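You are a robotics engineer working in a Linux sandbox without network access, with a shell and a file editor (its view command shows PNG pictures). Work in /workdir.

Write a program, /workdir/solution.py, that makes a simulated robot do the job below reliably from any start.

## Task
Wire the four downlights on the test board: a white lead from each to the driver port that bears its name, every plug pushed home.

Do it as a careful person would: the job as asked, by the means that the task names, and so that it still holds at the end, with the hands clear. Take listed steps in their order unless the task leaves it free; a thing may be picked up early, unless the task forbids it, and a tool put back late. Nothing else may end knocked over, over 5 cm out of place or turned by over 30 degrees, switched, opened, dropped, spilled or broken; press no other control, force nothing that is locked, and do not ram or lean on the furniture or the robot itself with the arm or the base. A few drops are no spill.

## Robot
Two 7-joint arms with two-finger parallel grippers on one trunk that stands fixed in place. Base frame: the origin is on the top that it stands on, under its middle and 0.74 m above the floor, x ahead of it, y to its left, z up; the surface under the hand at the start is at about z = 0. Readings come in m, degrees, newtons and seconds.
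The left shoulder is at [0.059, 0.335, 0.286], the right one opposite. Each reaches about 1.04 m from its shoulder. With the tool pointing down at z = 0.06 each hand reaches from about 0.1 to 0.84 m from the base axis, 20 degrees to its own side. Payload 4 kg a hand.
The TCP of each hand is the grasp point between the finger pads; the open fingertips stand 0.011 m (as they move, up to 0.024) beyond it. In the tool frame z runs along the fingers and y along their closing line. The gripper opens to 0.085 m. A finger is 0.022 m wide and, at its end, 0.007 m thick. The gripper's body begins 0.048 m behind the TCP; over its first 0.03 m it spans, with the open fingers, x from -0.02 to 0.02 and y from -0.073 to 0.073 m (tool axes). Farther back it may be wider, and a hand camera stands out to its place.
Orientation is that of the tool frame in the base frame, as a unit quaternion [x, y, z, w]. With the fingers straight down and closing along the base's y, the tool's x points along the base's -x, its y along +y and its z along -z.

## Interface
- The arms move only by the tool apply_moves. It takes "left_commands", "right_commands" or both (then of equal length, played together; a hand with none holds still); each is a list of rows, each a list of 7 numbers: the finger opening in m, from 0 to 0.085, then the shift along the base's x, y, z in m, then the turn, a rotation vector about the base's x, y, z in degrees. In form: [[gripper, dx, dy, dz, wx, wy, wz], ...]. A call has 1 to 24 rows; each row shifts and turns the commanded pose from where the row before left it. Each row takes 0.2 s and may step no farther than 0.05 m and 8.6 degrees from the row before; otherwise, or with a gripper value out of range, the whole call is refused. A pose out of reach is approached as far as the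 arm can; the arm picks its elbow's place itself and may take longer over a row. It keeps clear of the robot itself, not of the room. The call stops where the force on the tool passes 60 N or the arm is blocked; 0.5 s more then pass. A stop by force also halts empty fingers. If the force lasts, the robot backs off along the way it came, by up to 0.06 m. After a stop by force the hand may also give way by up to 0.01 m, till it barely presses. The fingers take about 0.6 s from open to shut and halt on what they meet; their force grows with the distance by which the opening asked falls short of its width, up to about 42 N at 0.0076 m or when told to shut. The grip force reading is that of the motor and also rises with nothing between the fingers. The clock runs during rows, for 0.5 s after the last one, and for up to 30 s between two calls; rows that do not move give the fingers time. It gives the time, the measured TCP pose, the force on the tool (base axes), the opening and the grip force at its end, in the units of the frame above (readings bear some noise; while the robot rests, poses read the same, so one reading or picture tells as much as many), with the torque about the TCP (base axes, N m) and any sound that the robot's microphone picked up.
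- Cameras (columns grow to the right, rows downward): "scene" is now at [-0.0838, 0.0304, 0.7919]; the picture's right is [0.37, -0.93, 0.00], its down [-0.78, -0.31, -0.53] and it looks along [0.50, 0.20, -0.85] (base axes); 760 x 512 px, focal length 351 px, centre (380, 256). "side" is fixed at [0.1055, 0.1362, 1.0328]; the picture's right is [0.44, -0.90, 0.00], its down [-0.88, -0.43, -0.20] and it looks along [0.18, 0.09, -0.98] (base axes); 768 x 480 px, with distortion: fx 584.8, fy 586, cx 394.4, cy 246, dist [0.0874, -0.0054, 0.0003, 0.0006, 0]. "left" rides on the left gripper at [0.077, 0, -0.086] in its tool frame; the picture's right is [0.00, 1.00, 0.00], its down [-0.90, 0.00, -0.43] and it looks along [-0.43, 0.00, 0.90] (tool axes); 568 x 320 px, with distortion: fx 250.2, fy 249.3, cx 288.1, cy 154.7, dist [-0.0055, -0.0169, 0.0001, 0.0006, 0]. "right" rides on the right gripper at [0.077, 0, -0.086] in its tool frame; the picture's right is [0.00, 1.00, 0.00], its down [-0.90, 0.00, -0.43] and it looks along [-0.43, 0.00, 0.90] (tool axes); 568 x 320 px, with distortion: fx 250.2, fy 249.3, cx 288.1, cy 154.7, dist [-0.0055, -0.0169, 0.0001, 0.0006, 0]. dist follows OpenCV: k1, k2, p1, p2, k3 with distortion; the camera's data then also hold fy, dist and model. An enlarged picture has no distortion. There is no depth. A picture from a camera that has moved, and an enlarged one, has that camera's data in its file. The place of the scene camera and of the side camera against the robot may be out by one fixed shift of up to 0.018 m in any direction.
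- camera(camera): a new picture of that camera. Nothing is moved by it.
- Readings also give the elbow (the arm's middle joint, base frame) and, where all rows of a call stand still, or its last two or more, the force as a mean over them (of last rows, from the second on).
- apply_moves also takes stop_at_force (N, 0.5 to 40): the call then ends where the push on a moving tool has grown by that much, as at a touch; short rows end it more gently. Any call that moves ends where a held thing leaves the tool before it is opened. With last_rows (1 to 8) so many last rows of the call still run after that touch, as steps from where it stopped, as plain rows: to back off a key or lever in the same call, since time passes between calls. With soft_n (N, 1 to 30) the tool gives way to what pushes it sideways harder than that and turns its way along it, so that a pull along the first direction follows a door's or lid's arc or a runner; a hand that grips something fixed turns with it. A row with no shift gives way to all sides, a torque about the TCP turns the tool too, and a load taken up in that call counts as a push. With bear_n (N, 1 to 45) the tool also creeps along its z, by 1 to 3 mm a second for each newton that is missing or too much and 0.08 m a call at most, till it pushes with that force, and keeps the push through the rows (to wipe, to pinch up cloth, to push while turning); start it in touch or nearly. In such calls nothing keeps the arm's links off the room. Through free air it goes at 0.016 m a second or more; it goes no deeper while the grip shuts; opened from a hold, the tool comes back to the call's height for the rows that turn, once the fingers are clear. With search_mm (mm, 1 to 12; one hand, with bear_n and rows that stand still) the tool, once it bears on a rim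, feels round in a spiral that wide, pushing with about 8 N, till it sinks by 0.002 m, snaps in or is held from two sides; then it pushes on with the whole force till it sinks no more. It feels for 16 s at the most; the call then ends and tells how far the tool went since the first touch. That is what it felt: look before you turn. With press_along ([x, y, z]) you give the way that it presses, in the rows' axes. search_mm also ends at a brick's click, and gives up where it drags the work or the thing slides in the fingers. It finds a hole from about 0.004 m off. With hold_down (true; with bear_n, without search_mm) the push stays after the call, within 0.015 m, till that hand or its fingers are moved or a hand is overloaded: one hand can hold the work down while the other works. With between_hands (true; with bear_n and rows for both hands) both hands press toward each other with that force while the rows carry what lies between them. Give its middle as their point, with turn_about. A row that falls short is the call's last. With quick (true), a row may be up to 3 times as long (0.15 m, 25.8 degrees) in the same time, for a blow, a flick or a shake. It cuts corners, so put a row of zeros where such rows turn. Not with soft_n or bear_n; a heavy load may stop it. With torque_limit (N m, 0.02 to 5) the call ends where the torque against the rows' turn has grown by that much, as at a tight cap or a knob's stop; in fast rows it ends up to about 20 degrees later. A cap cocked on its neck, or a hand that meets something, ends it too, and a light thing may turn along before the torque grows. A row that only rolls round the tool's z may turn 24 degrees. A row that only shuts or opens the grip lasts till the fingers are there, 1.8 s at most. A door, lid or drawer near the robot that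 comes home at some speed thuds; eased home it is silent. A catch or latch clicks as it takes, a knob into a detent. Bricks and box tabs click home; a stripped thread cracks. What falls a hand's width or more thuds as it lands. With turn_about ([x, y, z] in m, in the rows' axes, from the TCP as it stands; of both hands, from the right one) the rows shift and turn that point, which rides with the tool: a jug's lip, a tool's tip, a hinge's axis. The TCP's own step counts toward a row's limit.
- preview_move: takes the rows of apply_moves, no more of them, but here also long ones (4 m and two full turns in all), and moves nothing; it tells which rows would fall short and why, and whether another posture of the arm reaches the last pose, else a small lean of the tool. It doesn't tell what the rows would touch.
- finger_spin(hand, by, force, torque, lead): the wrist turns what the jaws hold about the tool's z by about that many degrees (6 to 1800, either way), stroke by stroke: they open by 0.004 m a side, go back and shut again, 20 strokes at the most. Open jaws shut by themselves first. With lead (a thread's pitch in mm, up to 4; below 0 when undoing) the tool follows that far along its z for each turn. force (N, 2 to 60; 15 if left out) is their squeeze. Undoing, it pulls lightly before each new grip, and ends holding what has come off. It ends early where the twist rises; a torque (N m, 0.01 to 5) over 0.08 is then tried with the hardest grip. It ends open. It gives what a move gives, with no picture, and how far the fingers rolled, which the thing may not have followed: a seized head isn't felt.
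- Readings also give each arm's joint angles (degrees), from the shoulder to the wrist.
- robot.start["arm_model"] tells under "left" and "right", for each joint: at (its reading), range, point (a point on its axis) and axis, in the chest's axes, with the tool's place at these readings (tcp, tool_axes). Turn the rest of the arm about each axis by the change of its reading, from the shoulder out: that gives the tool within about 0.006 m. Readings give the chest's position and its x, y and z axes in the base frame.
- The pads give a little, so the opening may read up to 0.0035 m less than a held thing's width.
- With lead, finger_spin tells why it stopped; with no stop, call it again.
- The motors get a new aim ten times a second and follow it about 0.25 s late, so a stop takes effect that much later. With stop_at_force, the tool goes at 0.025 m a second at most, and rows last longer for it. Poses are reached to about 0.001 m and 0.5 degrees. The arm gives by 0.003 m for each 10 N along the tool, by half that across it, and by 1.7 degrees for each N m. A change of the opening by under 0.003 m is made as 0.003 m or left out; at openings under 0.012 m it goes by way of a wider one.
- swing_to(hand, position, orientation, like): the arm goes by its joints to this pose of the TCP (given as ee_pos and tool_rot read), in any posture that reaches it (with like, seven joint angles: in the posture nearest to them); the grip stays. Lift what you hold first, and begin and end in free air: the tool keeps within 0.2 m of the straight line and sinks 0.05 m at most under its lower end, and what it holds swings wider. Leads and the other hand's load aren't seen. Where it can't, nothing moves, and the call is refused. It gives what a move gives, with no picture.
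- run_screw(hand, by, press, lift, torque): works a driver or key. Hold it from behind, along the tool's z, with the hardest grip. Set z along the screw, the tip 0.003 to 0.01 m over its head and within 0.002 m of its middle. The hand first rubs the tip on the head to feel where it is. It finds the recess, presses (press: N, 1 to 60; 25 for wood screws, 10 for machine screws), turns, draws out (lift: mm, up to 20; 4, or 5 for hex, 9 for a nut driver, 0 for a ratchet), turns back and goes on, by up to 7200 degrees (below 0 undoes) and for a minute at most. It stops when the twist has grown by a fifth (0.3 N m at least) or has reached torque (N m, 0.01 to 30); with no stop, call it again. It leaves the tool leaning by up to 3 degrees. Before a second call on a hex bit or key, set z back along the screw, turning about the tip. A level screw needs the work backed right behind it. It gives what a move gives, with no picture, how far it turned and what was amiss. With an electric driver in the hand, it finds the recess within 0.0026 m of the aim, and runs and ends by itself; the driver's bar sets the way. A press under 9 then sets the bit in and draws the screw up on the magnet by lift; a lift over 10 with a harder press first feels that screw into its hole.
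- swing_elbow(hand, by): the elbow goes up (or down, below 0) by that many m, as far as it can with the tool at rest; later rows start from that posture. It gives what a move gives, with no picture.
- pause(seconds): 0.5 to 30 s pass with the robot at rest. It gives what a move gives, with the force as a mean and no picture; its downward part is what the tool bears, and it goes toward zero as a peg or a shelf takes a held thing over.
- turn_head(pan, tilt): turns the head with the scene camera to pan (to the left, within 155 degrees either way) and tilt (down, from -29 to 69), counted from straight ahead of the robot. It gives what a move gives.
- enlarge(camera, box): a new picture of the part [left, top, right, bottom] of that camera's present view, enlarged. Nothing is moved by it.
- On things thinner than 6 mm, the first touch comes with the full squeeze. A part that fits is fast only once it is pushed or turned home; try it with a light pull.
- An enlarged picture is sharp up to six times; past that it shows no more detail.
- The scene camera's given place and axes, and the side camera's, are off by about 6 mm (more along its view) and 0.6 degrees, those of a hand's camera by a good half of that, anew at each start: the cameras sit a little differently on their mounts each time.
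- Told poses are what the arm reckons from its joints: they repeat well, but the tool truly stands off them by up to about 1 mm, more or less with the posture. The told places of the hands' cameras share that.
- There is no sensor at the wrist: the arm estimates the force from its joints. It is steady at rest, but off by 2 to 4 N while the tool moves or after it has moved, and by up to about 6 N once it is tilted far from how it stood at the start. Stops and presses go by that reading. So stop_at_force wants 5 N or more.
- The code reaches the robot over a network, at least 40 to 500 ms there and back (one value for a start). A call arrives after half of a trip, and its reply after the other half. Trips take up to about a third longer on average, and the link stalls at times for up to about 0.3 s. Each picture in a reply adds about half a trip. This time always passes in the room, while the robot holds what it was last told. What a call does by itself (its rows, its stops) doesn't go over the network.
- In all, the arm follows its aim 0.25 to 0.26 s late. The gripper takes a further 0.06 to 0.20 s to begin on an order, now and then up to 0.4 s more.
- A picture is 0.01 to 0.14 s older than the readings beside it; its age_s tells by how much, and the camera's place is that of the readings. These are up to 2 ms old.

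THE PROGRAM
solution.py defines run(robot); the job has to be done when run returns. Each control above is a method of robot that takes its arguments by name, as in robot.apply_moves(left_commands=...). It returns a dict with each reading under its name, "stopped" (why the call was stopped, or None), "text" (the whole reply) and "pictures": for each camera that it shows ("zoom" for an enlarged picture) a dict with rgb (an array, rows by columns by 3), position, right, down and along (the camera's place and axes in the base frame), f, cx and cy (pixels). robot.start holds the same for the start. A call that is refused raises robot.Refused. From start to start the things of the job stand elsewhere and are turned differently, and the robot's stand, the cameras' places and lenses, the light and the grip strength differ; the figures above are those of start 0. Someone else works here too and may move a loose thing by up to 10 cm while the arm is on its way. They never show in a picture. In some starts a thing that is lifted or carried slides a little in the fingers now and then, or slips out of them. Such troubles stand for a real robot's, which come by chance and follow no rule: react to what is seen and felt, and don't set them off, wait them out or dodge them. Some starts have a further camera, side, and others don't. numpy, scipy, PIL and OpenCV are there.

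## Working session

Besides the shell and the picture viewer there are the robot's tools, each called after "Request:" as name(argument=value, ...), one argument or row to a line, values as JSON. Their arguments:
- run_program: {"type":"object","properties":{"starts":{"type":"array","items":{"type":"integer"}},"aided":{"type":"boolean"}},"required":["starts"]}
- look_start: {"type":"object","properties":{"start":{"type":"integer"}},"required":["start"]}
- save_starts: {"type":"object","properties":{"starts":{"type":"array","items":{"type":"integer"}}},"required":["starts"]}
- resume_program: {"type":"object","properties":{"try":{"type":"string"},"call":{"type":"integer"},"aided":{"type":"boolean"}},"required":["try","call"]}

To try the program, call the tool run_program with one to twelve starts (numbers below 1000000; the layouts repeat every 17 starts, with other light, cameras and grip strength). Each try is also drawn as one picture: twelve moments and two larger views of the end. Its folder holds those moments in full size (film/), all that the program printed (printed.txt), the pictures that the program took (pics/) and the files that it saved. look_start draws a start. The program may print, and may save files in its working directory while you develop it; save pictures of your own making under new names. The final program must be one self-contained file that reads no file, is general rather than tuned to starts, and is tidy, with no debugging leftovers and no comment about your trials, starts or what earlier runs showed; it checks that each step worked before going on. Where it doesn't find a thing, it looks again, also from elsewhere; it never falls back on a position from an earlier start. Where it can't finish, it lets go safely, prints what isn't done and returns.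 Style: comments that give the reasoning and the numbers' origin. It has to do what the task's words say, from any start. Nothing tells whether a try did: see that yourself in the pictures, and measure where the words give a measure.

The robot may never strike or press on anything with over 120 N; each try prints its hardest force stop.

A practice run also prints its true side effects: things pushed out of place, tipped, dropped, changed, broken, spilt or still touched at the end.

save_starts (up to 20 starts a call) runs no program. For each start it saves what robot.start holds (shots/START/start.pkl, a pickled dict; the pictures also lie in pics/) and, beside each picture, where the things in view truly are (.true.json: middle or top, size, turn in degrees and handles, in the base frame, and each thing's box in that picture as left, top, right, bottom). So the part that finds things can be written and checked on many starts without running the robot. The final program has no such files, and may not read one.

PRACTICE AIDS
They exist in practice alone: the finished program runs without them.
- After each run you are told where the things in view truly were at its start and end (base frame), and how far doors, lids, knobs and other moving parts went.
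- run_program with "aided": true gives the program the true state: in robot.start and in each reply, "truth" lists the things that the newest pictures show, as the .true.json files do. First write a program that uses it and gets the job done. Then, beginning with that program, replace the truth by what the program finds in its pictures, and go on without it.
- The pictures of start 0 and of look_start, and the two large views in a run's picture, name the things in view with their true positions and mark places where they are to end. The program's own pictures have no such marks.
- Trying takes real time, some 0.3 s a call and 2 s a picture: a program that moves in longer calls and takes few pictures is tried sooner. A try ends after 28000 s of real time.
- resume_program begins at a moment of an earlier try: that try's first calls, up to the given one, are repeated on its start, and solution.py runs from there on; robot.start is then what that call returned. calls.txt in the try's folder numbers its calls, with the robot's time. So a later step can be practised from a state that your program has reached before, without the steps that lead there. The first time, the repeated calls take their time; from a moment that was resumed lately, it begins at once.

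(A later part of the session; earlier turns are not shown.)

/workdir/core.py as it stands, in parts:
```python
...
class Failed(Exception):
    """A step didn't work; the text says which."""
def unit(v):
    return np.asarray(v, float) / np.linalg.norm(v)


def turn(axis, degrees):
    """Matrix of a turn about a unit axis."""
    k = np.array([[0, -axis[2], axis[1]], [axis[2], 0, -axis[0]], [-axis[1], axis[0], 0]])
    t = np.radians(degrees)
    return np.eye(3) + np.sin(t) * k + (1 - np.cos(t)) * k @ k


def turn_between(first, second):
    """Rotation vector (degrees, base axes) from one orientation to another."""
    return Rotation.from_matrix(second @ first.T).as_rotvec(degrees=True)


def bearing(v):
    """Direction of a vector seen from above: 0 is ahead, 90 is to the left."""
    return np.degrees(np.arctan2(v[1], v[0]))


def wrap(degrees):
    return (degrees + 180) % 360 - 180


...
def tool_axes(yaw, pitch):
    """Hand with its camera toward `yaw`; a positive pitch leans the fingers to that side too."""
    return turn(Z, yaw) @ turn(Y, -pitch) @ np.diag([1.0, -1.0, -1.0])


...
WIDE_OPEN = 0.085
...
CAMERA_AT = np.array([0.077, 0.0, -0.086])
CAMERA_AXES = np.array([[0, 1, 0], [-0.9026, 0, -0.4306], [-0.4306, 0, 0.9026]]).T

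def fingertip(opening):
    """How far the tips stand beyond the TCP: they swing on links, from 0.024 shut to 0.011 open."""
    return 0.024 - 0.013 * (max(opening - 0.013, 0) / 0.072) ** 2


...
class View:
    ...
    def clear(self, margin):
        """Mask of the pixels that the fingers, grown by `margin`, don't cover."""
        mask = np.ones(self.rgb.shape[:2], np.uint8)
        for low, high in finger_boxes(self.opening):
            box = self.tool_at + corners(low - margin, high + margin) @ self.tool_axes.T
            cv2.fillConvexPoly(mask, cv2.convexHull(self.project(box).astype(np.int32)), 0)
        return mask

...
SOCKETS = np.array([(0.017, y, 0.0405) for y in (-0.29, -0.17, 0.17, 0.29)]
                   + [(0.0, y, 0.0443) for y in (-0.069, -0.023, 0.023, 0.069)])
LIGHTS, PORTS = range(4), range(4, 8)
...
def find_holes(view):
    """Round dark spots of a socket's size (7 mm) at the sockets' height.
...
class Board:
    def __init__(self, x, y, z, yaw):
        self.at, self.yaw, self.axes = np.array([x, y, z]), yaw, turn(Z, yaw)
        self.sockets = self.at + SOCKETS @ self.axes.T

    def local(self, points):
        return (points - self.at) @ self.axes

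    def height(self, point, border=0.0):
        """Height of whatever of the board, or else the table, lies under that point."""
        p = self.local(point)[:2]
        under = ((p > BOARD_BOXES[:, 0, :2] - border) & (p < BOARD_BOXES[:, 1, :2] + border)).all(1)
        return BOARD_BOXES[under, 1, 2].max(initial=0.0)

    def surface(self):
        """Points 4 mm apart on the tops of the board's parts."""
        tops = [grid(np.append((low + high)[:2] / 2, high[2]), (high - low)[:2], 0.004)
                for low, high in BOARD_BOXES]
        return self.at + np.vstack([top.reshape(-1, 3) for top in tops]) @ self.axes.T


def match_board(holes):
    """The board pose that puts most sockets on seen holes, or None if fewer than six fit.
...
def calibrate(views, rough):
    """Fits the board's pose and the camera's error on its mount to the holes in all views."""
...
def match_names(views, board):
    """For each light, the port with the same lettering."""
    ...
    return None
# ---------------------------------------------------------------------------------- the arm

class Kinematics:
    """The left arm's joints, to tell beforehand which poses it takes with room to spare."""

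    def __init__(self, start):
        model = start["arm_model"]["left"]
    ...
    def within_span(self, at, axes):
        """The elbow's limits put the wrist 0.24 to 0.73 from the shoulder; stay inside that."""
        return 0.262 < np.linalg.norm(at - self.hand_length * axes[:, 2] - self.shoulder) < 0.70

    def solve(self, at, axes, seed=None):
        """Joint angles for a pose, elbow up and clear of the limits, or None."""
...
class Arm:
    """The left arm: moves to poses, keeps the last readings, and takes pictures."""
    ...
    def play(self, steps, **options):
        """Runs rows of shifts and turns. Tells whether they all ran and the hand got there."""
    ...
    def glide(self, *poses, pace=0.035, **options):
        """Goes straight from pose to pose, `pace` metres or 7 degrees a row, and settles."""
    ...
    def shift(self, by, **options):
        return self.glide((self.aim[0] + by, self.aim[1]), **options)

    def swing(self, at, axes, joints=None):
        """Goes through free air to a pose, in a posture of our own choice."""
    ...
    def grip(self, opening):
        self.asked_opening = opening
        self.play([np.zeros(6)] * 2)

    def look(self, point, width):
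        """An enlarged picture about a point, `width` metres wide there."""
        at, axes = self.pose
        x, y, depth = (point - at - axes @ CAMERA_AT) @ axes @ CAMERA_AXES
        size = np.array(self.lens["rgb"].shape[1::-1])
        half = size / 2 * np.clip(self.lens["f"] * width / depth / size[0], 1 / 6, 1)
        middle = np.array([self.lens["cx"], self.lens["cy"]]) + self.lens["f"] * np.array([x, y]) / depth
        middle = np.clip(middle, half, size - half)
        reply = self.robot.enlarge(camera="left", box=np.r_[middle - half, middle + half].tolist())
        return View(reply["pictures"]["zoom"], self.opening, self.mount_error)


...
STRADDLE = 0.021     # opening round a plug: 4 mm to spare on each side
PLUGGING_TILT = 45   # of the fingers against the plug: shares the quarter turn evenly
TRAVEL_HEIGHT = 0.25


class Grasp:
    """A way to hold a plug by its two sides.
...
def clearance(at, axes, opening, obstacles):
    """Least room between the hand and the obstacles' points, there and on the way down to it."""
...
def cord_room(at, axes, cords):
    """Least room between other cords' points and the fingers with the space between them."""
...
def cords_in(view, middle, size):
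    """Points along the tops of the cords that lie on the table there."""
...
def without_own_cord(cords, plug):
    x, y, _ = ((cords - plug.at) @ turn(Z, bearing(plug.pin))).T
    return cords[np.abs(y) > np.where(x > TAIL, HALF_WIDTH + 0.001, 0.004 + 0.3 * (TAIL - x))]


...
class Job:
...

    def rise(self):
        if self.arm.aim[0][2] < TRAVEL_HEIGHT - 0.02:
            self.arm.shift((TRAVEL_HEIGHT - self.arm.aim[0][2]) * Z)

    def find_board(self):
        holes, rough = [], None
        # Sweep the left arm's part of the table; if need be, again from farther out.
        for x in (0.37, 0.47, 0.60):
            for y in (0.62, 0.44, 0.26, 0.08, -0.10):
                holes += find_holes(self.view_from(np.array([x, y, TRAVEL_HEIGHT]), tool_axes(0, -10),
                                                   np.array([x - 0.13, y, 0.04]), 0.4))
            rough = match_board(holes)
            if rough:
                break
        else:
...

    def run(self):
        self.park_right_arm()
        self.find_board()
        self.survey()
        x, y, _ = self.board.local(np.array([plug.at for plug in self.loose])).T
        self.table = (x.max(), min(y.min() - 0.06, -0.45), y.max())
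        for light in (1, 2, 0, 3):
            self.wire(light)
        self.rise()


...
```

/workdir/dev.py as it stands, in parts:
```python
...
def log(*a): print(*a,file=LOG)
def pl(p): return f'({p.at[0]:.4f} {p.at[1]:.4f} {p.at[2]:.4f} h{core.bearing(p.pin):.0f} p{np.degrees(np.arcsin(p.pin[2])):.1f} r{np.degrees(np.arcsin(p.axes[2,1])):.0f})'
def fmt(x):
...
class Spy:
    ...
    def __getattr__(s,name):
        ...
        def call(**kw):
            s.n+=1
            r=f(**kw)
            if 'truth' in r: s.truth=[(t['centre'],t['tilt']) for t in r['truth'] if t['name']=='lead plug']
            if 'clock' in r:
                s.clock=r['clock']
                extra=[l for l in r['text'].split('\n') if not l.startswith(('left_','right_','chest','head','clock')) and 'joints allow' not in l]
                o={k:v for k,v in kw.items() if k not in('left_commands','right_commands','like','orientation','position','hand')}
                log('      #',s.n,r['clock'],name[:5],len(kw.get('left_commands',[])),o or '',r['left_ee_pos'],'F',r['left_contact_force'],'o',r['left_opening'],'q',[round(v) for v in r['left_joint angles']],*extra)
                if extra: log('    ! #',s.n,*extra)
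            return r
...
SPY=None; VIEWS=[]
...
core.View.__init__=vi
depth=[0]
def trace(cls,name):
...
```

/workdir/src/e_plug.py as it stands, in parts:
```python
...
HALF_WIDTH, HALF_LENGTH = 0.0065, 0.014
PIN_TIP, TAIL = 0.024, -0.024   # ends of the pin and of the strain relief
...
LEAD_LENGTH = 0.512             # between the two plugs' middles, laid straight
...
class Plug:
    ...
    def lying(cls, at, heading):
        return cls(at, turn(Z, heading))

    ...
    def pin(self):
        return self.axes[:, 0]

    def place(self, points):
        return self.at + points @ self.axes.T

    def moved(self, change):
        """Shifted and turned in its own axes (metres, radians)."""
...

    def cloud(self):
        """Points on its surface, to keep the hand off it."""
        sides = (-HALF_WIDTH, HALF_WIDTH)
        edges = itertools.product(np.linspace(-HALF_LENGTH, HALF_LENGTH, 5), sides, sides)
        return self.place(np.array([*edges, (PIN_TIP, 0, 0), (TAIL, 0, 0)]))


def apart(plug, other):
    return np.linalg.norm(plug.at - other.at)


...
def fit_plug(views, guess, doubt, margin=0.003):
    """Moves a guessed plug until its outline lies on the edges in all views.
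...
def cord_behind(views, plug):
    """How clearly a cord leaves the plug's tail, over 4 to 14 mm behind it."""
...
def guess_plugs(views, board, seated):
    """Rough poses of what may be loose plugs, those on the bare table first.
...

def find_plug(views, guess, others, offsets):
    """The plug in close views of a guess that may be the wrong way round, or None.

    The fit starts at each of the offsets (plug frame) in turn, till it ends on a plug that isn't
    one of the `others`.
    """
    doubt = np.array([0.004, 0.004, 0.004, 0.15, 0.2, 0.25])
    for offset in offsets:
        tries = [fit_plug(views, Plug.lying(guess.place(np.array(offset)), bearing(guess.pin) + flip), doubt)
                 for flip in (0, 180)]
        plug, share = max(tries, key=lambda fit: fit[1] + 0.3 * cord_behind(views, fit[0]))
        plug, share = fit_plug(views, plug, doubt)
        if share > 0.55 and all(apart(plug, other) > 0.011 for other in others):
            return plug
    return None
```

```bash
cd /workdir && python - <<'EOF'
p='/workdir/src/e_plug.py'
s=open(p).read()
s=s[:s.index('def find_plug(')]
s+='''def find_plug(views, guess, others):
    """The plug in close views of a guess that may be the wrong way round, or None.

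    Where two plugs touch, the guess lies between them, and a plug may lean on something. So the
    fit starts from several poses in turn, till it ends on a plug that isn't one of the `others`.
    """
    doubt = np.array([0.004, 0.004, 0.004, 0.15, 0.2, 0.25])
    for along, aside, pitch in ((0, 0, 0), (0, 0.007, 0), (0, -0.007, 0), (0, 0, 30), (0, 0, -30),
                                (0.011, 0, 0), (-0.011, 0, 0), (0, 0, 60), (0, 0, -60)):
        at = guess.place(np.array([along, aside, 0]))
        tries = [fit_plug(views, Plug(at, guess.axes @ turn(Y, pitch) @ turn(Z, flip)), doubt)
                 for flip in (0, 180)]
        plug, _ = max(tries, key=lambda fit: fit[1] + 0.3 * cord_behind(views, fit[0]))
        plug, share = fit_plug(views, plug, doubt)
        if share > 0.6 and all(apart(plug, other) > 0.011 for other in others):
            return plug
    return None


def follow(gone, found):
    """Pairs plugs that have left their places with those found in new ones, where it's clear."""
    if not gone or not found:
        return
    # Most plugs barely move, so one long way is likelier than several short ones: hence the root.
    cost = np.sqrt([[apart(a, b) + 0.02 * np.linalg.norm(a.pin - b.pin) for b in found] for a in gone])
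    best = linear_sum_assignment(cost)
    for i, j in zip(*best):
        without = cost.copy()
        without[i, j] = 9
        if without[linear_sum_assignment(without)].sum() > cost[best].sum() + 0.06:
            yield gone[i], found[j]
'''
s=s.replace('''    def cloud(self):''','''    def update(self, seen):
        self.at, self.axes, self.cords = seen.at, seen.axes, seen.cords

    def cloud(self):''')
open(p,'w').write(s)

p='/workdir/src/b_hand.py'
s=open(p).read()
s=s.replace('''def fingertip(opening):''','''def view_pose(point, yaw, pitch, up, distance):
    """Tool pose that shows a point from that distance, `up` (a tangent) over the picture's middle."""
    axes = tool_axes(yaw, pitch)
    return point - axes @ (CAMERA_AT + distance * CAMERA_AXES @ unit([0, -up, 1])), axes


def fingertip(opening):''')
open(p,'w').write(s)
EOF
cat > src/h_job.py <<'EOF'
# ---------------------------------------------------------------------------------- the scene

class Scene:
    """What is known of the board and the leads, and the looking that keeps it up to date."""

    def __init__(self, arm):
        self.arm = arm
        self.board = self.board_surface = None
        self.mate = {}     # for each socket, the one with the same name
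        self.seated = {}   # for each socket with a plug in it, that plug
        self.loose = []    # the other plugs
        self.cords = np.zeros((0, 3))
        self.table = np.array([[0.10, -0.345], [0.16, 0.345]])  # where plugs may be laid (board frame)

    def find_board(self):
        holes = []
        # Sweep the left arm's part of the table; if need be, again from farther out.
        for x in (0.37, 0.45, 0.55):
            for y in (0.62, 0.44, 0.26, 0.08, -0.10):
                at, axes = np.array([x, y, TRAVEL_HEIGHT]), tool_axes(0, -10)
                if self.arm.kinematics.within_span(at, axes):
                    holes += find_holes(self.arm.view_from(at, axes, np.array([x - 0.13, y, 0.04]), 0.4))
            rough = match_board(holes)
            if rough:
                return self.measure_board(rough)
        raise Failed("the board is not in sight")

    def measure_board(self, rough):
        """Views with the hand turned different ways tell the camera's place from the board's."""
        views = []
        for aside, steeper in ((0, 0), (0.04, 8), (-0.04, -8)):
            for y, yaw, pitch, distance in ((-0.23, 0, -15, 0.22), (0, -55, -5, 0.22), (0, 0, -30, 0.20),
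                                            (0, 0, -5, 0.26), (0, 55, -5, 0.22), (0.23, 0, -15, 0.22)):
                point = rough.at + rough.axes @ [0.012, y + aside, 0.043]
                if self.arm.glide(view_pose(point, rough.yaw + yaw, pitch + steeper, 0.15, distance)):
                    views.append(self.arm.look(point, 0.24 + 2 * abs(aside)))
            try:
                self.board, self.arm.mount_error = calibrate(views, rough)
                ports = match_names(views, self.board)
            except Failed as failure:
                print(failure)
                continue
            self.mate = {**ports, **{port: light for light, port in ports.items()}}
            self.board_surface = self.board.surface()
            return
        raise Failed("the board can't be read")

    def close_views(self, point, slants):
        """Two close views of a point, from sides at least 22 degrees apart.

        `slants` are the hand's pitch and the point's place in the picture for each of them.
        """
        poses, rays = [], []
        for yaw, (pitch, up) in itertools.product((0, 50, -50, 90, -90), slants):
            at, axes = view_pose(point, self.board.yaw + yaw, pitch, up, 0.3)
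            ray = unit(point - at - axes @ CAMERA_AT)
            at = at + ray * (VIEW_HEIGHT - at[2]) / ray[2]
            if (len(poses) < 2 and self.arm.kinematics.within_span(at, axes)
                    and all(ray @ other < np.cos(np.radians(22)) for other in rays)):
                poses.append((at, axes))
                rays.append(ray)
        return [self.arm.view_from(*pose, point, 0.14) for pose in reversed(poses)]

    def inspect(self, guess, others):
        """The plug at a guessed place, with the other cords about it; None if there is none."""
        views = self.close_views(guess.at, ((-5, 0.4), (-15, 0.1)))
        plug = find_plug(views, guess, others) if len(views) == 2 else None
        if plug:
            plug.cords = without_own_cord(cords_in(views[1], plug.at, (0.08, 0.1)), plug)
        return plug

    def refresh(self, plug):
        """Looks closely at a plug and its near neighbours before the fingers go between them."""
        for near in sorted(self.loose, key=lambda other: -apart(other, plug)):
            if apart(near, plug) < 0.045:
                seen = self.inspect(near, [other for other in self.loose if other is not near])
                if seen is None or apart(seen, near) > 0.01:
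                    raise Failed("a plug is no longer where it was")
                near.update(seen)

    def sweep(self, out, middle, stagger):
        """Pictures along the board. They are 0.5 wide and 0.16 apart, so each place is in three."""
        board, axes = self.board, tool_axes(self.board.yaw, -5)
        stops = np.arange(-0.40, 0.45, 0.16) + stagger
        for y in stops[::-1] if board.local(self.arm.aim[0])[1] > 0 else stops:
            at = board.place([out, y, TRAVEL_HEIGHT + 0.02])
            if self.arm.kinematics.within_span(at, axes):
                yield self.arm.view_from(at, axes, board.place([middle, y, 0]), 0.5)

    def survey(self):
        """Finds the loose plugs anew. Gives those that lie where none lay before."""
        expected, before = 8 - len(self.seated), self.loose
        seated = [plug.at for plug in self.seated.values()]
        views, kept, found = [], [], []
        # The table before the board; while plugs are missing, also the board and what is behind it.
        for number, sweep in enumerate(((0.20, 0.13, 0), (0.11, 0.02, 0.08), (0.03, -0.07, 0.04))):
            if len(kept + found) >= expected:
                break
            views += self.sweep(*sweep)
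            guesses = guess_plugs(views, self.board, seated)
            if number == 0:
                self.cords = np.vstack([cords_in(view, view.tool_at - 0.05 * X, (0.3, 0.17)) for view in views])
                kept = [plug for plug in before
                        if any(np.linalg.norm((plug.at - guess.at) * [1, 1, 0.5]) < 0.005 for guess in guesses)]
            for guess in guesses + [plug for plug in before if plug not in kept]:
                # The last round also looks for a second plug beside each one found.
                explained = number < 2 and any(apart(guess, plug) < 0.009 for plug in kept + found)
                if len(kept + found) < expected and not explained:
                    found += filter(None, [self.inspect(guess, kept + found + list(self.seated.values()))])
        moved = [plug for plug in found if all(apart(plug, old) > 0.012 for old in before)]
        complete = len(before) == len(kept + found) == expected
        for old, new in follow([plug for plug in before if plug not in kept], found):
            if complete or apart(old, new) < 0.12:
                new.lead, new.trouble = old.lead, old.trouble
        self.loose = kept + found
        if not before:
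            # The table reaches at least as far as the leads lay on it at first.
            for plug in self.loose:
                x, y = self.board.local(plug.at)[:2]
                self.table = np.array([np.minimum(self.table[0], [9, y]), np.maximum(self.table[1], [x, y])])
        return moved

    def home_pose(self, socket):
        """A plug that is home, square to the board as the hand sets it in."""
        return Plug(self.board.sockets[socket] + HALF_LENGTH * Z, self.board.axes @ turn(Y, 90))

    def gap_under(self, socket):
        """How far the plug in a socket stands short of home; None if no plug stands there."""
        home = self.home_pose(socket)
        views = self.close_views(home.at, ((-28, 0.1),))
        fits = [fit_plug(views, home.moved(np.array([-gap, 0, 0, roll, 0, 0])),
                         np.array([0.004, 0.0015, 0.0015, 0.3, 0.05, 0.05]))
                for gap in (0, 0.005) for roll in (0, 0.5, -0.5)]
        plug, share = max(fits, key=lambda fit: fit[1])
        return plug.at[2] - home.at[2] if share > 0.5 else None

    def obstacles(self, but):
        """Points on the board, on the other plugs, and on the stiff cord over each seated plug."""
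        clouds = [self.board_surface] + [plug.cloud() for plug in self.loose if plug is not but]
        for plug in self.seated.values():
            clouds += [plug.cloud(), plug.at + np.outer([0.03, 0.04, 0.05], Z)]
        return np.vstack(clouds)


# ---------------------------------------------------------------------------------- the job

class Job:
    def __init__(self, robot):
        self.robot, self.arm = robot, Arm(robot)
        self.scene = Scene(self.arm)
        self.lead_numbers = itertools.count()

    # ------------------------------------------------------------------ planning

    def reachable(self, at, axes):
        """Joint angles high over that pose from which the arm gets down to it, or None."""
        joints = self.arm.kinematics.solve(at, axes)
        for z in (at[2] + 0.07, VIEW_HEIGHT):
            if joints is not None:
                joints = self.arm.kinematics.solve(np.append(at[:2], z), axes, joints)
        return joints

    def plugging_grasp(self, plug, obstacles):
        """The grasp from which that plug can be pushed home, or None if there is no room for it."""
        for tilt in (PLUGGING_TILT, PLUGGING_TILT - 5):
            grasp = Grasp(tilt)
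            at, axes = grasp.pose(plug)
            if (abs(plug.pin[2]) < 0.25 and self.arm.kinematics.within_span(at, axes)
                    and abs(wrap(bearing(plug.pin) - self.scene.board.yaw)) < 135
                    and cord_room(at, axes, plug.cords) > 0.0005
                    and clearance(at, axes, STRADDLE, obstacles) > 0.002
                    and self.reachable(at, axes) is not None):
                return grasp
        return None

    def moving_grasps(self, plug, obstacles):
        """Grasps that will do to move the plug, the firmest and roomiest first."""
        rated = []
        for tilt, camera, lean, forward, lift in itertools.product(
                (0, 20, -20, 40, -40), (1, -1), (0, 8, -8, 16, -16), (0, 0.008, -0.008), (0.001, 0.005)):
            grasp = Grasp(tilt, camera, lean, forward, lift)
            at, axes = grasp.pose(plug)
            # At least 4.5 mm of the plug's side has to lie between the pads.
            bite = 2 * HALF_WIDTH - lift - 0.0175 * abs(np.tan(np.radians(lean)))
            if bite < 0.0045 or axes[2, 2] > -0.6 or not self.arm.kinematics.within_span(at, axes):
                continue
            cost = (abs(tilt) / 40 + abs(lean) / 8 + abs(forward) / 0.008 + lift / 0.003
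                    + 3 * (cord_room(at, axes, plug.cords) < 0.0005)
                    + abs(wrap(bearing(axes[:, 0]) - self.scene.board.yaw)) / 60)
            # What has failed before shouldn't be tried in just the same way.
            rated.append((cost + min(plug.trouble, 3) * self.dice.random(), len(rated), grasp))
        for _, _, grasp in sorted(rated):
            pose = grasp.pose(plug)
            if clearance(*pose, STRADDLE, obstacles) > 0.001 and self.reachable(*pose) is not None:
                yield grasp

    def anchor(self, plug):
        """The seated end of a half-wired lead that this plug may belong to, or None."""
        scene = self.scene
        for socket, other in scene.seated.items():
            if scene.mate[socket] not in scene.seated and (
                    plug.lead == other.lead or plug.lead is None and apart(plug, other) < LEAD_LENGTH):
                return other
        return None

    def side_of(self, plug):
        """1 if the plug is its lead's left end, else -1."""
        board = self.scene.board
        ends = [other for other in self.scene.loose + list(self.scene.seated.values())
                if other is not plug and other.lead is not None and other.lead == plug.lead]
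        middle = board.local(ends[0].at)[1] if ends else 0
        return 1 if board.local(plug.at + 0.15 * plug.pin)[1] > middle else -1

    def clear_spot(self, plug, pull):
        """Where to lay the plug so that it can be plugged in, at least `pull` farther out; or None."""
        scene, board = self.scene, self.scene.board
        side, anchor, obstacles = self.side_of(plug), self.anchor(plug), scene.obstacles(plug)
        clutter = np.vstack([without_own_cord(scene.cords, plug), obstacles[len(scene.board_surface):], 9 * X])
        clutter = cKDTree(clutter[:, :2])
        wish = board.local(plug.at)[:2] + [0, 1.3 * side * (pull or 0)]
        rated = []
        for x, y in itertools.product(*(np.arange(low, high + 0.001, 0.01) for low, high in scene.table.T)):
            spot = Plug.lying(board.place([x, y, HALF_WIDTH]), board.yaw + 90 * side)
            if pull and side * (y - board.local(plug.at)[1]) < pull:
                continue
            if anchor and apart(spot, anchor) > SLACK_REACH:
                continue
            room = clutter.query(spot.place(np.outer([-0.03, -0.015, 0, 0.02], X))[:, :2])[0].min()
            rated.append((np.linalg.norm([x, y] - wish) + 15 * max(0.024 - room, 0), len(rated), spot))
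        for _, _, spot in sorted(rated):
            # Plugs roll and turn a little when let go, so a neighbouring pose must do as well.
            worse = Plug.lying(spot.at - 0.008 * board.axes[:, 0], board.yaw + 84 * side)
            if self.plugging_grasp(worse, obstacles) and self.plugging_grasp(spot, obstacles):
                return spot
        return None

    # ------------------------------------------------------------------ handling

    def pick(self, plug, grasp):
        arm = self.arm
        at, axes = grasp.pose(plug)
        arm.swing(np.append(at[:2], VIEW_HEIGHT), axes, self.reachable(at, axes))
        arm.asked_opening = 0.034
        if not arm.glide((at + 0.035 * Z, axes)):
            raise Failed("the hand was stopped over the plug")
        # A last look, between the fingers: someone may have moved the lead meanwhile.
        seen, share = fit_plug([arm.look(plug.at, 0.1)], plug,
                               np.array([0.002, 0.002, 0.0003, 0.01, 0.01, 0.05]))
        if share < 0.45:
            raise Failed("the plug is no longer where it was")
        at, axes = grasp.pose(seen)
        arm.asked_opening = STRADDLE
        arm.glide((at + 0.018 * Z, axes), stop_at_force=15)
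        if not arm.glide((at, axes), pace=0.005, stop_at_force=12) and arm.pose[0][2] > at[2] + 0.003:
            raise Failed("the fingers came down on something")
        arm.grip(0.0)
        if not self.holding():
            raise Failed(f"the fingers shut to {arm.opening:.4f}, not to the plug's width")

    def holding(self):
        """The pads give, so the 13 mm body reads a little under that."""
        return 0.0105 < self.arm.opening < 0.0148

    def carry(self, plug, held, *poses):
        """Moves the held plug, and stops if its cord catches on something."""
        arrived = self.arm.glide(*poses, pace=0.02, stop_at_force=15)
        at, axes = self.arm.pose
        plug.at, plug.axes = at + axes @ held.at, axes @ held.axes
        if not self.holding():
            raise Failed("the plug slipped out of the fingers")
        if not arrived:
            raise Failed("the hand was stopped with the plug in it")

    def set_down(self, plug, held, at, axes):
        self.carry(plug, held, (at + 0.012 * Z, axes))
        self.arm.glide((at + 0.0005 * Z, axes), pace=0.005, stop_at_force=10)
        plug.at = self.arm.pose[0] + axes @ held.at

    def let_go(self):
        """Opens the fingers only a little, so that they push nothing, and draws them back."""
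        arm = self.arm
        if arm.aim[0][2] < VIEW_HEIGHT - 0.01 or arm.asked_opening == 0:
            arm.grip(STRADDLE + 0.004)
            arm.shift(-0.04 * arm.aim[1][:, 2], pace=0.015)
        arm.rise()

    def move_plug(self, plug, spot):
        """Lays the plug in that spot."""
        scene = self.scene
        obstacles = scene.obstacles(plug)
        for grasp in itertools.islice(self.moving_grasps(plug, obstacles), 30):
            at, axes = grasp.pose(spot, lean=0)
            if clearance(at, axes, STRADDLE, obstacles) > 0.001 and self.reachable(at, axes) is not None:
                break
        else:
            raise Failed("there is no room to take the plug")
        self.pick(plug, grasp)
        # Just over the other plugs, or over the seated ones if it starts on the board.
        rise = max(0.11 - plug.at[2], 0) if scene.board.height(plug.at) else 0.022
        start, start_axes = self.arm.aim
        lifted, over = start + rise * Z, np.append(at[:2], max(start[2] + rise, at[2] + 0.022))
        # The wrist can't turn all the way round, so the camera passes on the side away from the arm.
        yaws = [wrap(bearing(frame[:, 1]) + 90 - scene.board.yaw) for frame in (start_axes, axes)]
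        halfway = ((lifted + over) / 2, turn(Z, (yaws[1] - yaws[0]) / 2) @ start_axes)
        self.carry(plug, grasp.held(), (lifted, start_axes), halfway, (over, axes))
        self.set_down(plug, grasp.held(), at, axes)

    def in_hand(self, held):
        """Looks at the plug between the fingers, where it may have slid. Gives it in the tool frame."""
        at, axes = self.arm.pose
        view = self.arm.look(at + axes @ held.at, 0.12)
        guess = Plug(view.tool_at + view.tool_axes @ held.at, view.tool_axes @ held.axes)
        fits = [fit_plug([view], Plug(guess.at + slide * guess.pin, guess.axes),
                         np.array([0.003, 0.0007, 0.001, 0.005, 0.03, 0.01]), 0.0007)
                for slide in (0, 0.005, -0.005)]
        seen, share = max(fits, key=lambda fit: fit[1])
        if share < 0.3:
            return held
        return Plug((seen.at - view.tool_at) @ view.tool_axes, view.tool_axes.T @ seen.axes)

    def push(self, **options):
        """Presses straight down with up to 45 N. Tells whether the plug snapped home."""
        self.arm.play([np.zeros(6)] * 5, bear_n=45, press_along=[0, 0, -1], **options)
        return "snap" in self.arm.reading["text"]

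    def insert(self, plug, held, socket):
        """Sets the held plug's pin into the socket under it, and pushes."""
        arm, board = self.arm, self.scene.board
        axes = arm.aim[1]
        # The camera can't see well how far off the pin is, so further tries go nearer and farther.
        for out in (0, 0.005, -0.005):
            held = self.in_hand(held)
            at = board.sockets[socket] + out * board.axes[:, 0] - axes @ held.place(PIN_TIP * X)
            arm.glide((at + 0.010 * Z, axes), (at + 0.003 * Z, axes), pace=0.005, stop_at_force=10)
            if self.push(search_mm=5):
                return
            if not self.holding():
                raise Failed("the plug slipped out of the fingers")
            tip = arm.pose[0] + axes @ self.in_hand(held).place(PIN_TIP * X)
            if tip[2] < board.sockets[socket][2] - 0.004:
                return
            self.carry(plug, held, (at + 0.012 * Z, axes))
        raise Failed("the pin didn't find the socket")

    def plug_in(self, plug, grasp, socket):
        """Takes the plug to a socket and pushes it in; if it won't go in, lays it back."""
        arm, scene, board = self.arm, self.scene, self.scene.board
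        self.pick(plug, grasp)
        held, (start, start_axes) = grasp.held(), arm.aim
        axes = tool_axes(board.yaw, grasp.tilt - 90)
        at = board.sockets[socket] - axes @ held.place(PIN_TIP * X)
        # The hand first comes upright and then turns, all before the board and high enough to pass
        # the seated plugs. Heading for the socket from the outset keeps the cord slack.
        front = np.append((at + 0.10 * board.axes[:, 0])[:2], 0.15)
        upright = (np.append((0.7 * start + 0.3 * front)[:2], 0.11), tool_axes(bearing(plug.pin), -5))
        way = [(start + 0.03 * Z, start_axes), upright, (front, axes), (at + 0.06 * Z, axes)]
        self.carry(plug, held, *way, (at + 0.012 * Z, axes))
        try:
            self.insert(plug, held, socket)
        except Failed:
            if self.holding():
                self.carry(plug, held, *way[::-1])
                self.set_down(plug, held, start, start_axes)
            raise
        self.let_go()
        scene.loose.remove(plug)
        plug.update(scene.home_pose(socket))
        scene.seated[socket] = plug
        self.secure(socket)

    def secure(self, socket):
        """Checks that the plug in a socket is home, and presses it home if it stands short."""
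        arm, scene = self.arm, self.scene
        held, axes = Grasp(PLUGGING_TILT).held(), tool_axes(scene.board.yaw, PLUGGING_TILT - 90)
        for _ in range(4):
            gap = scene.gap_under(socket)
            if gap is None:
                scene.loose.append(scene.seated.pop(socket))
                raise Failed("the plug doesn't stand in its socket")
            if gap < 0.002:
                return
            at = scene.home_pose(socket).at + gap * Z - axes @ held.at
            back = at - 0.05 * axes[:, 2]
            arm.asked_opening = STRADDLE + 0.004
            arm.glide((np.append(back[:2], VIEW_HEIGHT), axes), (back, axes))
            if arm.glide((at, axes), pace=0.01, stop_at_force=12):
                arm.grip(0.0)
                if self.holding():
                    self.push()
            self.let_go()
        raise Failed("a plug won't go home")

    # ------------------------------------------------------------------ the leads

    def tug(self):
        """Pulls one plug outward. The plug that follows it is the other end of its lead."""
        scene = self.scene

        def cost(plug):
            """Leads next to the board go first, so that no wired cord is laid across a loose one."""
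            hemmed_in = cord_room(*Grasp(0).pose(plug), plug.cords) < 0.0005
            return scene.board.local(plug.at)[0] + 0.03 * hemmed_in + 0.05 * plug.trouble

        for plug in sorted((plug for plug in scene.loose if plug.lead is None), key=cost):
            spot = self.clear_spot(plug, pull=0.055)
            if spot:
                break
        else:
            raise Failed("no plug has room to be pulled")
        plug.trouble += 1
        scene.refresh(plug)
        self.move_plug(plug, spot)
        self.let_go()
        moved = scene.survey()
        pulled = min(scene.loose, key=lambda other: apart(other, spot))
        # A lead that is dragged lies taut. Others that it took along are unlikely to end so.
        followers = [other for other in moved if -0.025 < apart(other, pulled) - LEAD_LENGTH < 0.012]
        if apart(pulled, spot) < 0.025 and len(followers) == 1:
            pulled.lead = followers[0].lead = next(self.lead_numbers)
            pulled.trouble = 0

    def deduce(self):
        """Names the last plugs by elimination, and forgets a lead that has lost its other end."""
        scene = self.scene
        plugs = scene.loose + list(scene.seated.values())
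        leads = [plug.lead for plug in plugs]
        for plug in scene.loose:
            if leads.count(plug.lead) == 1:
                plug.lead = None
        unknown = [plug for plug in scene.loose if plug.lead is None]
        single = [plug.lead for plug in scene.seated.values() if leads.count(plug.lead) == 1]
        if len(plugs) == 8 and len(unknown) + len(single) == 2:
            lead = single[0] if single else next(self.lead_numbers)
            for plug in unknown:
                plug.lead = lead

    def next_plug(self):
        """The plug to put in next and its socket, or None if a lead has to be made out first."""
        scene = self.scene
        for socket, seated in scene.seated.items():
            if scene.mate[socket] not in scene.seated:
                return next(((plug, scene.mate[socket]) for plug in scene.loose if plug.lead == seated.lead), None)
        known = [plug for plug in scene.loose if plug.lead is not None]
        if not known:
            return None
        # The inner lights go first, as the cords of the outer ones pass over their sockets.
        light = min((k for k in LIGHTS if k not in scene.seated), key=lambda k: abs(SOCKETS[k, 1]))
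        ends = sorted((plug for plug in known if plug.lead == known[0].lead), key=self.side_of)
        near, far = ends if SOCKETS[light, 1] < SOCKETS[scene.mate[light], 1] else ends[::-1]
        # Begin at the light, unless that would drag the other end along.
        if apart(far, scene.home_pose(light)) < SLACK_REACH + 0.03:
            return near, light
        return far, scene.mate[light]

    def step(self):
        """Does the next thing that is needed, and looks at what has come of it."""
        scene = self.scene
        self.deduce()
        on_board = [plug for plug in scene.loose if scene.board.height(plug.at) and plug.trouble < 2]
        plug, socket = self.next_plug() or (None, None)
        if plug is None:
            return self.tug()
        if on_board:
            plug = on_board[0]
        plug.trouble += 1
        scene.refresh(plug)
        # After two failures in a row it is laid out afresh.
        grasp = not on_board and plug.trouble % 3 and self.plugging_grasp(plug, scene.obstacles(plug))
        if grasp:
            self.plug_in(plug, grasp, socket)
        else:
            spot = self.clear_spot(plug, pull=None)
            if spot is None:
                raise Failed("there is no clear spot for the plug")
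            self.move_plug(plug, spot)
            self.let_go()
            plug.trouble = 0
        scene.survey()

    def park_right_arm(self):
        """Back in front of its own shoulder, high over the table."""
        way = np.array([0.40, -0.45, 0.35]) - self.robot.start["right_ee_pos"]
        count = int(np.linalg.norm(way) / 0.04) + 1
        self.robot.apply_moves(right_commands=[[WIDE_OPEN, *(way / count).tolist(), 0, 0, 0]] * count)

    def run(self):
        scene = self.scene
        self.dice = np.random.default_rng(0)
        self.park_right_arm()
        scene.find_board()
        scene.survey()
        # Four leads take 11 to 19 steps when nothing goes wrong.
        for _ in range(45):
            try:
                if len(scene.seated) < 8:
                    self.step()
                else:
                    for socket in range(8):
                        self.secure(socket)
                    return
            except Failed as failure:
                print(failure)
                self.let_go()
                scene.survey()
        raise Failed("too many steps have failed")


def run(robot):
    job = Job(robot)
    try:
        job.run()
        print("All four lights are wired.")
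    except (Failed, robot.Refused) as failure:
        print(f"Not finished: {failure}. {len(job.scene.seated)} of 8 plugs are in.")
    job.let_go()
EOF
python - <<'EOF'
p='/workdir/src/f_arm.py'
s=open(p).read()
s=s.replace('''# ---------------------------------------------------------------------------------- the arm
''','''# ---------------------------------------------------------------------------------- the arm

TRAVEL_HEIGHT = 0.25  # of the TCP, clear of the arches of wired cords
VIEW_HEIGHT = 0.21

''')
s=s.replace('''    def look(self, point, width):''','''    def rise(self):
        if self.aim[0][2] < VIEW_HEIGHT - 0.01:
            self.shift((TRAVEL_HEIGHT - self.aim[0][2]) * Z)

    def view_from(self, at, axes, point, width):
        """A picture of a point from a pose high over the work, with the fingers out of the way."""
        self.rise()
        self.asked_opening = WIDE_OPEN
        if np.linalg.norm(turn_between(self.aim[1], axes)) > 65 or not self.glide((at, axes), pace=0.048):
            self.swing(at, axes)
            self.grip(WIDE_OPEN)
        return self.look(point, width)

    def look(self, point, width):''')
open(p,'w').write(s)
p='/workdir/src/g_plan.py'
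s=open(p).read()
s=s.replace("TRAVEL_HEIGHT = 0.25\n","SLACK_REACH = 0.41   # a plug this far from its seated other end leaves the cord slack\n")
open(p,'w').write(s)
p='/workdir/src/d_board.py'
s=open(p).read()
s=s.replace('''    def local(self, points):''','''    def place(self, points):
        return self.at + np.asarray(points) @ self.axes.T

    def local(self, points):''').replace("self.sockets = self.at + SOCKETS @ self.axes.T","self.sockets = self.place(SOCKETS)").replace("return self.at + np.vstack([top.reshape(-1, 3) for top in tops]) @ self.axes.T","return self.place(np.vstack([top.reshape(-1, 3) for top in tops]))")
open(p,'w').write(s)

p='/workdir/dev.py'
s=open(p).read()
a=s.index('depth=[0]'); b=s.index('def run(')
s=s[:a]+'''depth=[0]; SHARE=[0]
_fit=core.fit_plug
def fit(*a,**k):
    r=_fit(*a,**k); r[0].share=r[1]; return r
core.fit_plug=fit
def near_truth(c):
    if not SPY.truth: return ''
    t=min(SPY.truth,key=lambda t:np.linalg.norm(t[0]-c)); return f'true-est {((t[0]-c)*1000).round(1)} tilt {t[1]}'
def short(p): return f'[{p.lead if p.lead is not None else "?"}]{p.at[0]:.3f},{p.at[1]:.3f}'+(f',{p.at[2]:.3f}' if p.at[2]>0.01 else '')+f' h{core.bearing(p.pin):.0f}'
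def trace(cls,name):
    f=getattr(cls,name)
    @functools.wraps(f)
    def g(self,*a,**k):
        n0=SPY.n
        big=name in('tug','move_plug','plug_in','pick')
        if big: log('>' if name!='pick' else '  >',name,fmt(a[1:] if name=='pick' else a),'@',n0,SPY.clock)
        try: r=f(self,*a,**k)
        except core.Failed as e:
            if not hasattr(e,'told'): e.told=1; log('FAILED',name,e,'@',SPY.n)
            raise
        if name=='survey':
            log('  survey @',n0,SPY.n,len(self.loose),'of',8-len(self.seated),'|',' '.join(('*' if p in r else '')+short(p) for p in sorted(self.loose,key=lambda p:p.at[1])))
        elif name=='in_hand':
            at,ax=self.arm.pose; log('  in_hand',((r.at-a[0].at)@a[0].axes*1000).round(1),f'share {getattr(r,"share",0):.2f}' if r is not a[0] else 'NOT SEEN',near_truth(at+ax@r.at),'@',SPY.n)
        elif name=='inspect':
            log('    inspect',short(a[0]),'->',(pl(r)+f' {r.share:.2f} '+near_truth(r.at)) if r else 'None','@',SPY.n)
        elif name=='gap_under': log('  gap',a[0],None if r is None else round(r*1000,1),near_truth(self.home_pose(a[0]).at),'@',SPY.n)
        elif name=='find_board': log('  board',self.board.at,self.board.yaw,self.mate,self.arm.mount_error)
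        elif name=='tug': log('  paired',[(p.lead,round(float(core.apart(p,q)),3)) for p in self.scene.loose for q in self.scene.loose if id(p)<id(q) and p.lead is not None and p.lead==q.lead])
        return r
    setattr(cls,name,g)
for cls in (core.Job,core.Scene):
    for n in ('find_board','survey','inspect','refresh','pick','move_plug','in_hand','plug_in','tug','gap_under','secure','step','carry','insert'):
        if hasattr(cls,n): trace(cls,n)
'''+s[b:]
s=s.replace("if extra: log('    ! #',s.n,*extra)","if extra: log('    ! #',s.n,' '.join(extra).replace('the left tool went since the first touch','went').replace('; the commanded pose is now the measured one','').replace(' (left hand)','').replace('it sank and bears again, or is held from two sides','sank'),'z',r['left_ee_pos'][2])")
s=s.replace("if 'truth' in r: s.truth=","if 'truth' in r and r.get('pictures'): s.truth=")
open(p,'w').write(s)
EOF
cat > solution.py <<'EOF'
import sys
sys.path.insert(0,'/workdir')
import dev
def run(robot): dev.run(robot)
EOF
./build.sh; python -c "import core"; python -m pyflakes core.py 2>/dev/null
```

```text
(no output)
```

Request:
run_program(
  starts=[0,1,2,3],
  aided=true,
)

```text
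start 0: the program ran to its end; ended at 2417 s after 1509 calls; force stops 0; side effects: none; picture: runs/009_start0/film.png
truly, at the start (base frame, m): light lead middle [0.401, 0.381, 0.003]; lead plug middle [0.439, 0.128, 0.007], turned 50.0 degrees; lead plug middle [0.362, 0.634, 0.007], turned 85.0 degrees; light lead middle [0.335, 0.174, 0.004]; lead plug middle [0.384, -0.076, 0.007], turned 23.0 degrees; lead plug middle [0.283, 0.424, 0.007], turned 103.0 degrees; light lead middle [0.296, 0.299, 0.004]; lead plug middle [0.285, 0.047, 0.007], turned 86.0 degrees; lead plug middle [0.334, 0.549, 0.007], turned 95.0 degrees; light lead middle [0.3, 0.292, 0.003]; lead plug middle [0.327, 0.044, 0.007], turned 73.0 degrees; lead plug middle [0.299, 0.545, 0.007], turned 110.0 degrees
truly, at the end (base frame, m): light lead middle [0.163, 0.12, 0.13]; lead plug middle [0.23, -0.03, 0.055], turned 179.0 degrees; lead plug middle [0.213, 0.283, 0.059], turned 0.0 degrees; light lead middle [0.243, 0.273, 0.05]; lead plug middle [0.213, 0.237, 0.061], turned 179.0 degrees; lead plug middle [0.342, 0.455, 0.008], turned -22.0 degrees; light lead middle [0.253, 0.236, 0.053]; lead plug middle [0.23, 0.09, 0.054], turned 177.0 degrees; lead plug middle [0.213, 0.329, 0.058], turned 3.0 degrees; light lead middle [0.193, 0.328, 0.085]; lead plug middle [0.213, 0.191, 0.058], turned 179.0 degrees; lead plug middle [0.23, 0.43, 0.055], turned 0.0 degrees; drain trap middle [0.305, -0.405, 0.029], turned 0.0 degrees
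Not finished: too many steps have failed. 7 of 8 plugs are in.

start 1: the program ran to its end; ended at 922 s after 562 calls; force stops 0; side effects: none; picture: runs/009_start1/film.png
truly, at the start (base frame, m): light lead middle [0.407, 0.373, 0.003]; lead plug middle [0.406, 0.135, 0.007], turned 131.0 degrees; lead plug middle [0.371, 0.617, 0.007], turned 149.0 degrees; light lead middle [0.392, 0.262, 0.003]; lead plug middle [0.379, 0.008, 0.007], turned 47.0 degrees; lead plug middle [0.403, 0.515, 0.007], turned 88.0 degrees; light lead middle [0.335, 0.308, 0.003]; lead plug middle [0.346, 0.052, 0.007], turned 23.0 degrees; lead plug middle [0.324, 0.563, 0.007], turned 161.0 degrees; light lead middle [0.302, 0.224, 0.003]; lead plug middle [0.292, -0.032, 0.007], turned 59.0 degrees; lead plug middle [0.312, 0.48, 0.007], turned 133.0 degrees
truly, at the end (base frame, m): light lead middle [0.159, 0.407, 0.119]; lead plug middle [0.213, 0.237, 0.058], turned -180.0 degrees; lead plug middle [0.23, 0.55, 0.054], turned 1.0 degrees; light lead middle [0.217, 0.111, 0.08]; lead plug middle [0.23, -0.03, 0.054], turned 179.0 degrees; lead plug middle [0.213, 0.283, 0.058], turned 1.0 degrees; light lead middle [0.193, 0.314, 0.084]; lead plug middle [0.213, 0.191, 0.058], turned -180.0 degrees; lead plug middle [0.231, 0.43, 0.055], turned 0.0 degrees; light lead middle [0.162, 0.176, 0.114]; lead plug middle [0.23, 0.09, 0.054], turned 0.0 degrees; lead plug middle [0.213, 0.329, 0.058], turned -1.0 degrees; drain trap middle [0.305, -0.405, 0.029], turned 0.0 degrees
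All four lights are wired.

start 2: the program ran to its end; ended at 1367 s after 787 calls; force stops 0; side effects: none; picture: runs/009_start2/film.png
truly, at the start (base frame, m): light lead middle [0.434, 0.26, 0.003]; lead plug middle [0.435, 0.004, 0.007], turned 41.0 degrees; lead plug middle [0.432, 0.515, 0.007], turned 77.0 degrees; light lead middle [0.317, 0.136, 0.003]; lead plug middle [0.317, -0.119, 0.007], turned 174.0 degrees; lead plug middle [0.311, 0.392, 0.008], turned 2.0 degrees; light lead middle [0.331, 0.325, 0.003]; lead plug middle [0.314, 0.069, 0.008], turned -5.0 degrees; lead plug middle [0.339, 0.58, 0.007], turned -173.0 degrees; light lead middle [0.299, 0.239, 0.003]; lead plug middle [0.295, -0.017, 0.007], turned -85.0 degrees; lead plug middle [0.304, 0.495, 0.007], turned -90.0 degrees
truly, at the end (base frame, m): light lead middle [0.155, 0.121, 0.117]; lead plug middle [0.23, -0.03, 0.054], turned -180.0 degrees; lead plug middle [0.213, 0.283, 0.058], turned 1.0 degrees; light lead middle [0.24, 0.295, 0.055]; lead plug middle [0.213, 0.191, 0.059], turned 179.0 degrees; lead plug middle [0.23, 0.43, 0.055], turned 92.0 degrees; light lead middle [0.22, 0.365, 0.07]; lead plug middle [0.213, 0.237, 0.059], turned 180.0 degrees; lead plug middle [0.23, 0.55, 0.054], turned -179.0 degrees; light lead middle [0.145, 0.207, 0.121]; lead plug middle [0.23, 0.09, 0.054], turned -179.0 degrees; lead plug middle [0.213, 0.329, 0.059], turned 0.0 degrees; drain trap middle [0.305, -0.405, 0.029], turned 0.0 degrees
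All four lights are wired.

start 3: the program ran to its end; ended at 1586 s after 1242 calls; force stops 0; side effects: none; picture: runs/009_start3/film.png
truly, at the start (base frame, m): light lead middle [0.423, 0.413, 0.003]; lead plug middle [0.421, 0.157, 0.007], turned 41.0 degrees; lead plug middle [0.425, 0.668, 0.007], turned 76.0 degrees; light lead middle [0.346, 0.21, 0.003]; lead plug middle [0.322, -0.04, 0.007], turned 37.0 degrees; lead plug middle [0.393, 0.456, 0.007], turned -39.0 degrees; light lead middle [0.361, 0.319, 0.003]; lead plug middle [0.369, 0.064, 0.007], turned -174.0 degrees; lead plug middle [0.35, 0.574, 0.007], turned 137.0 degrees; light lead middle [0.299, 0.318, 0.003]; lead plug middle [0.3, 0.063, 0.007], turned 68.0 degrees; lead plug middle [0.299, 0.574, 0.007], turned 143.0 degrees
truly, at the end (base frame, m): light lead middle [0.423, 0.413, 0.003]; lead plug middle [0.421, 0.157, 0.007], turned 41.0 degrees; lead plug middle [0.425, 0.668, 0.007], turned 76.0 degrees; light lead middle [0.348, 0.208, 0.003]; lead plug middle [0.319, -0.043, 0.007], turned -36.0 degrees; lead plug middle [0.393, 0.457, 0.007], turned 74.0 degrees; light lead middle [0.361, 0.319, 0.003]; lead plug middle [0.369, 0.064, 0.007], turned 108.0 degrees; lead plug middle [0.35, 0.574, 0.007], turned 148.0 degrees; light lead middle [0.235, 0.19, 0.072]; lead plug middle [0.328, -0.02, 0.008], turned -167.0 degrees; lead plug middle [0.214, 0.379, 0.059], turned 2.0 degrees; drain trap middle [0.305, -0.355, 0.029], turned 0.0 degrees; electrical tape roll middle [-0.11, 0.11, 0.01], turned 90.0 degrees
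there is no room to take the plug
there is no room to take the plug
there is no room to take the plug
there is no room to take the plug
there is no room to take the plug
there is no room to take the plug
there is no room to take the plug
there is no room to take the plug
there is no room to take the plug
there is no room to take the plug
there is no room to take the plug
there is no room to take the plug
there is no room to take the plug
there is no room to take the plug
there is no room to take the plug
there is no room to take the plug
there is no room to take the plug
there is no room to take the plug
there is no room to take the plug
there is no room to take the plug
there is no room to take the plug
there is no room to take the plug
there is no room to take the plug
there is no room to take the plug
there is no room to take the plug
there is no room to take the plug
there is no room to take the plug
there is no room to take the plug
there is no room to take the plug
there is no room to take the plug
there is no room to take the plug
there is no room to take the plug
there is no room to take the plug
there is no room to take the plug
there is no room to take the plug
there is no room to take the plug
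there is no room to take the plug
there is no room to take the plug
there is no room to take the plug
there is no room to take the plug
there is no room to take the plug
there is no room to take the plug
there is no room to take the plug
Not finished: too many steps have failed. 1 of 8 plugs are in.
```

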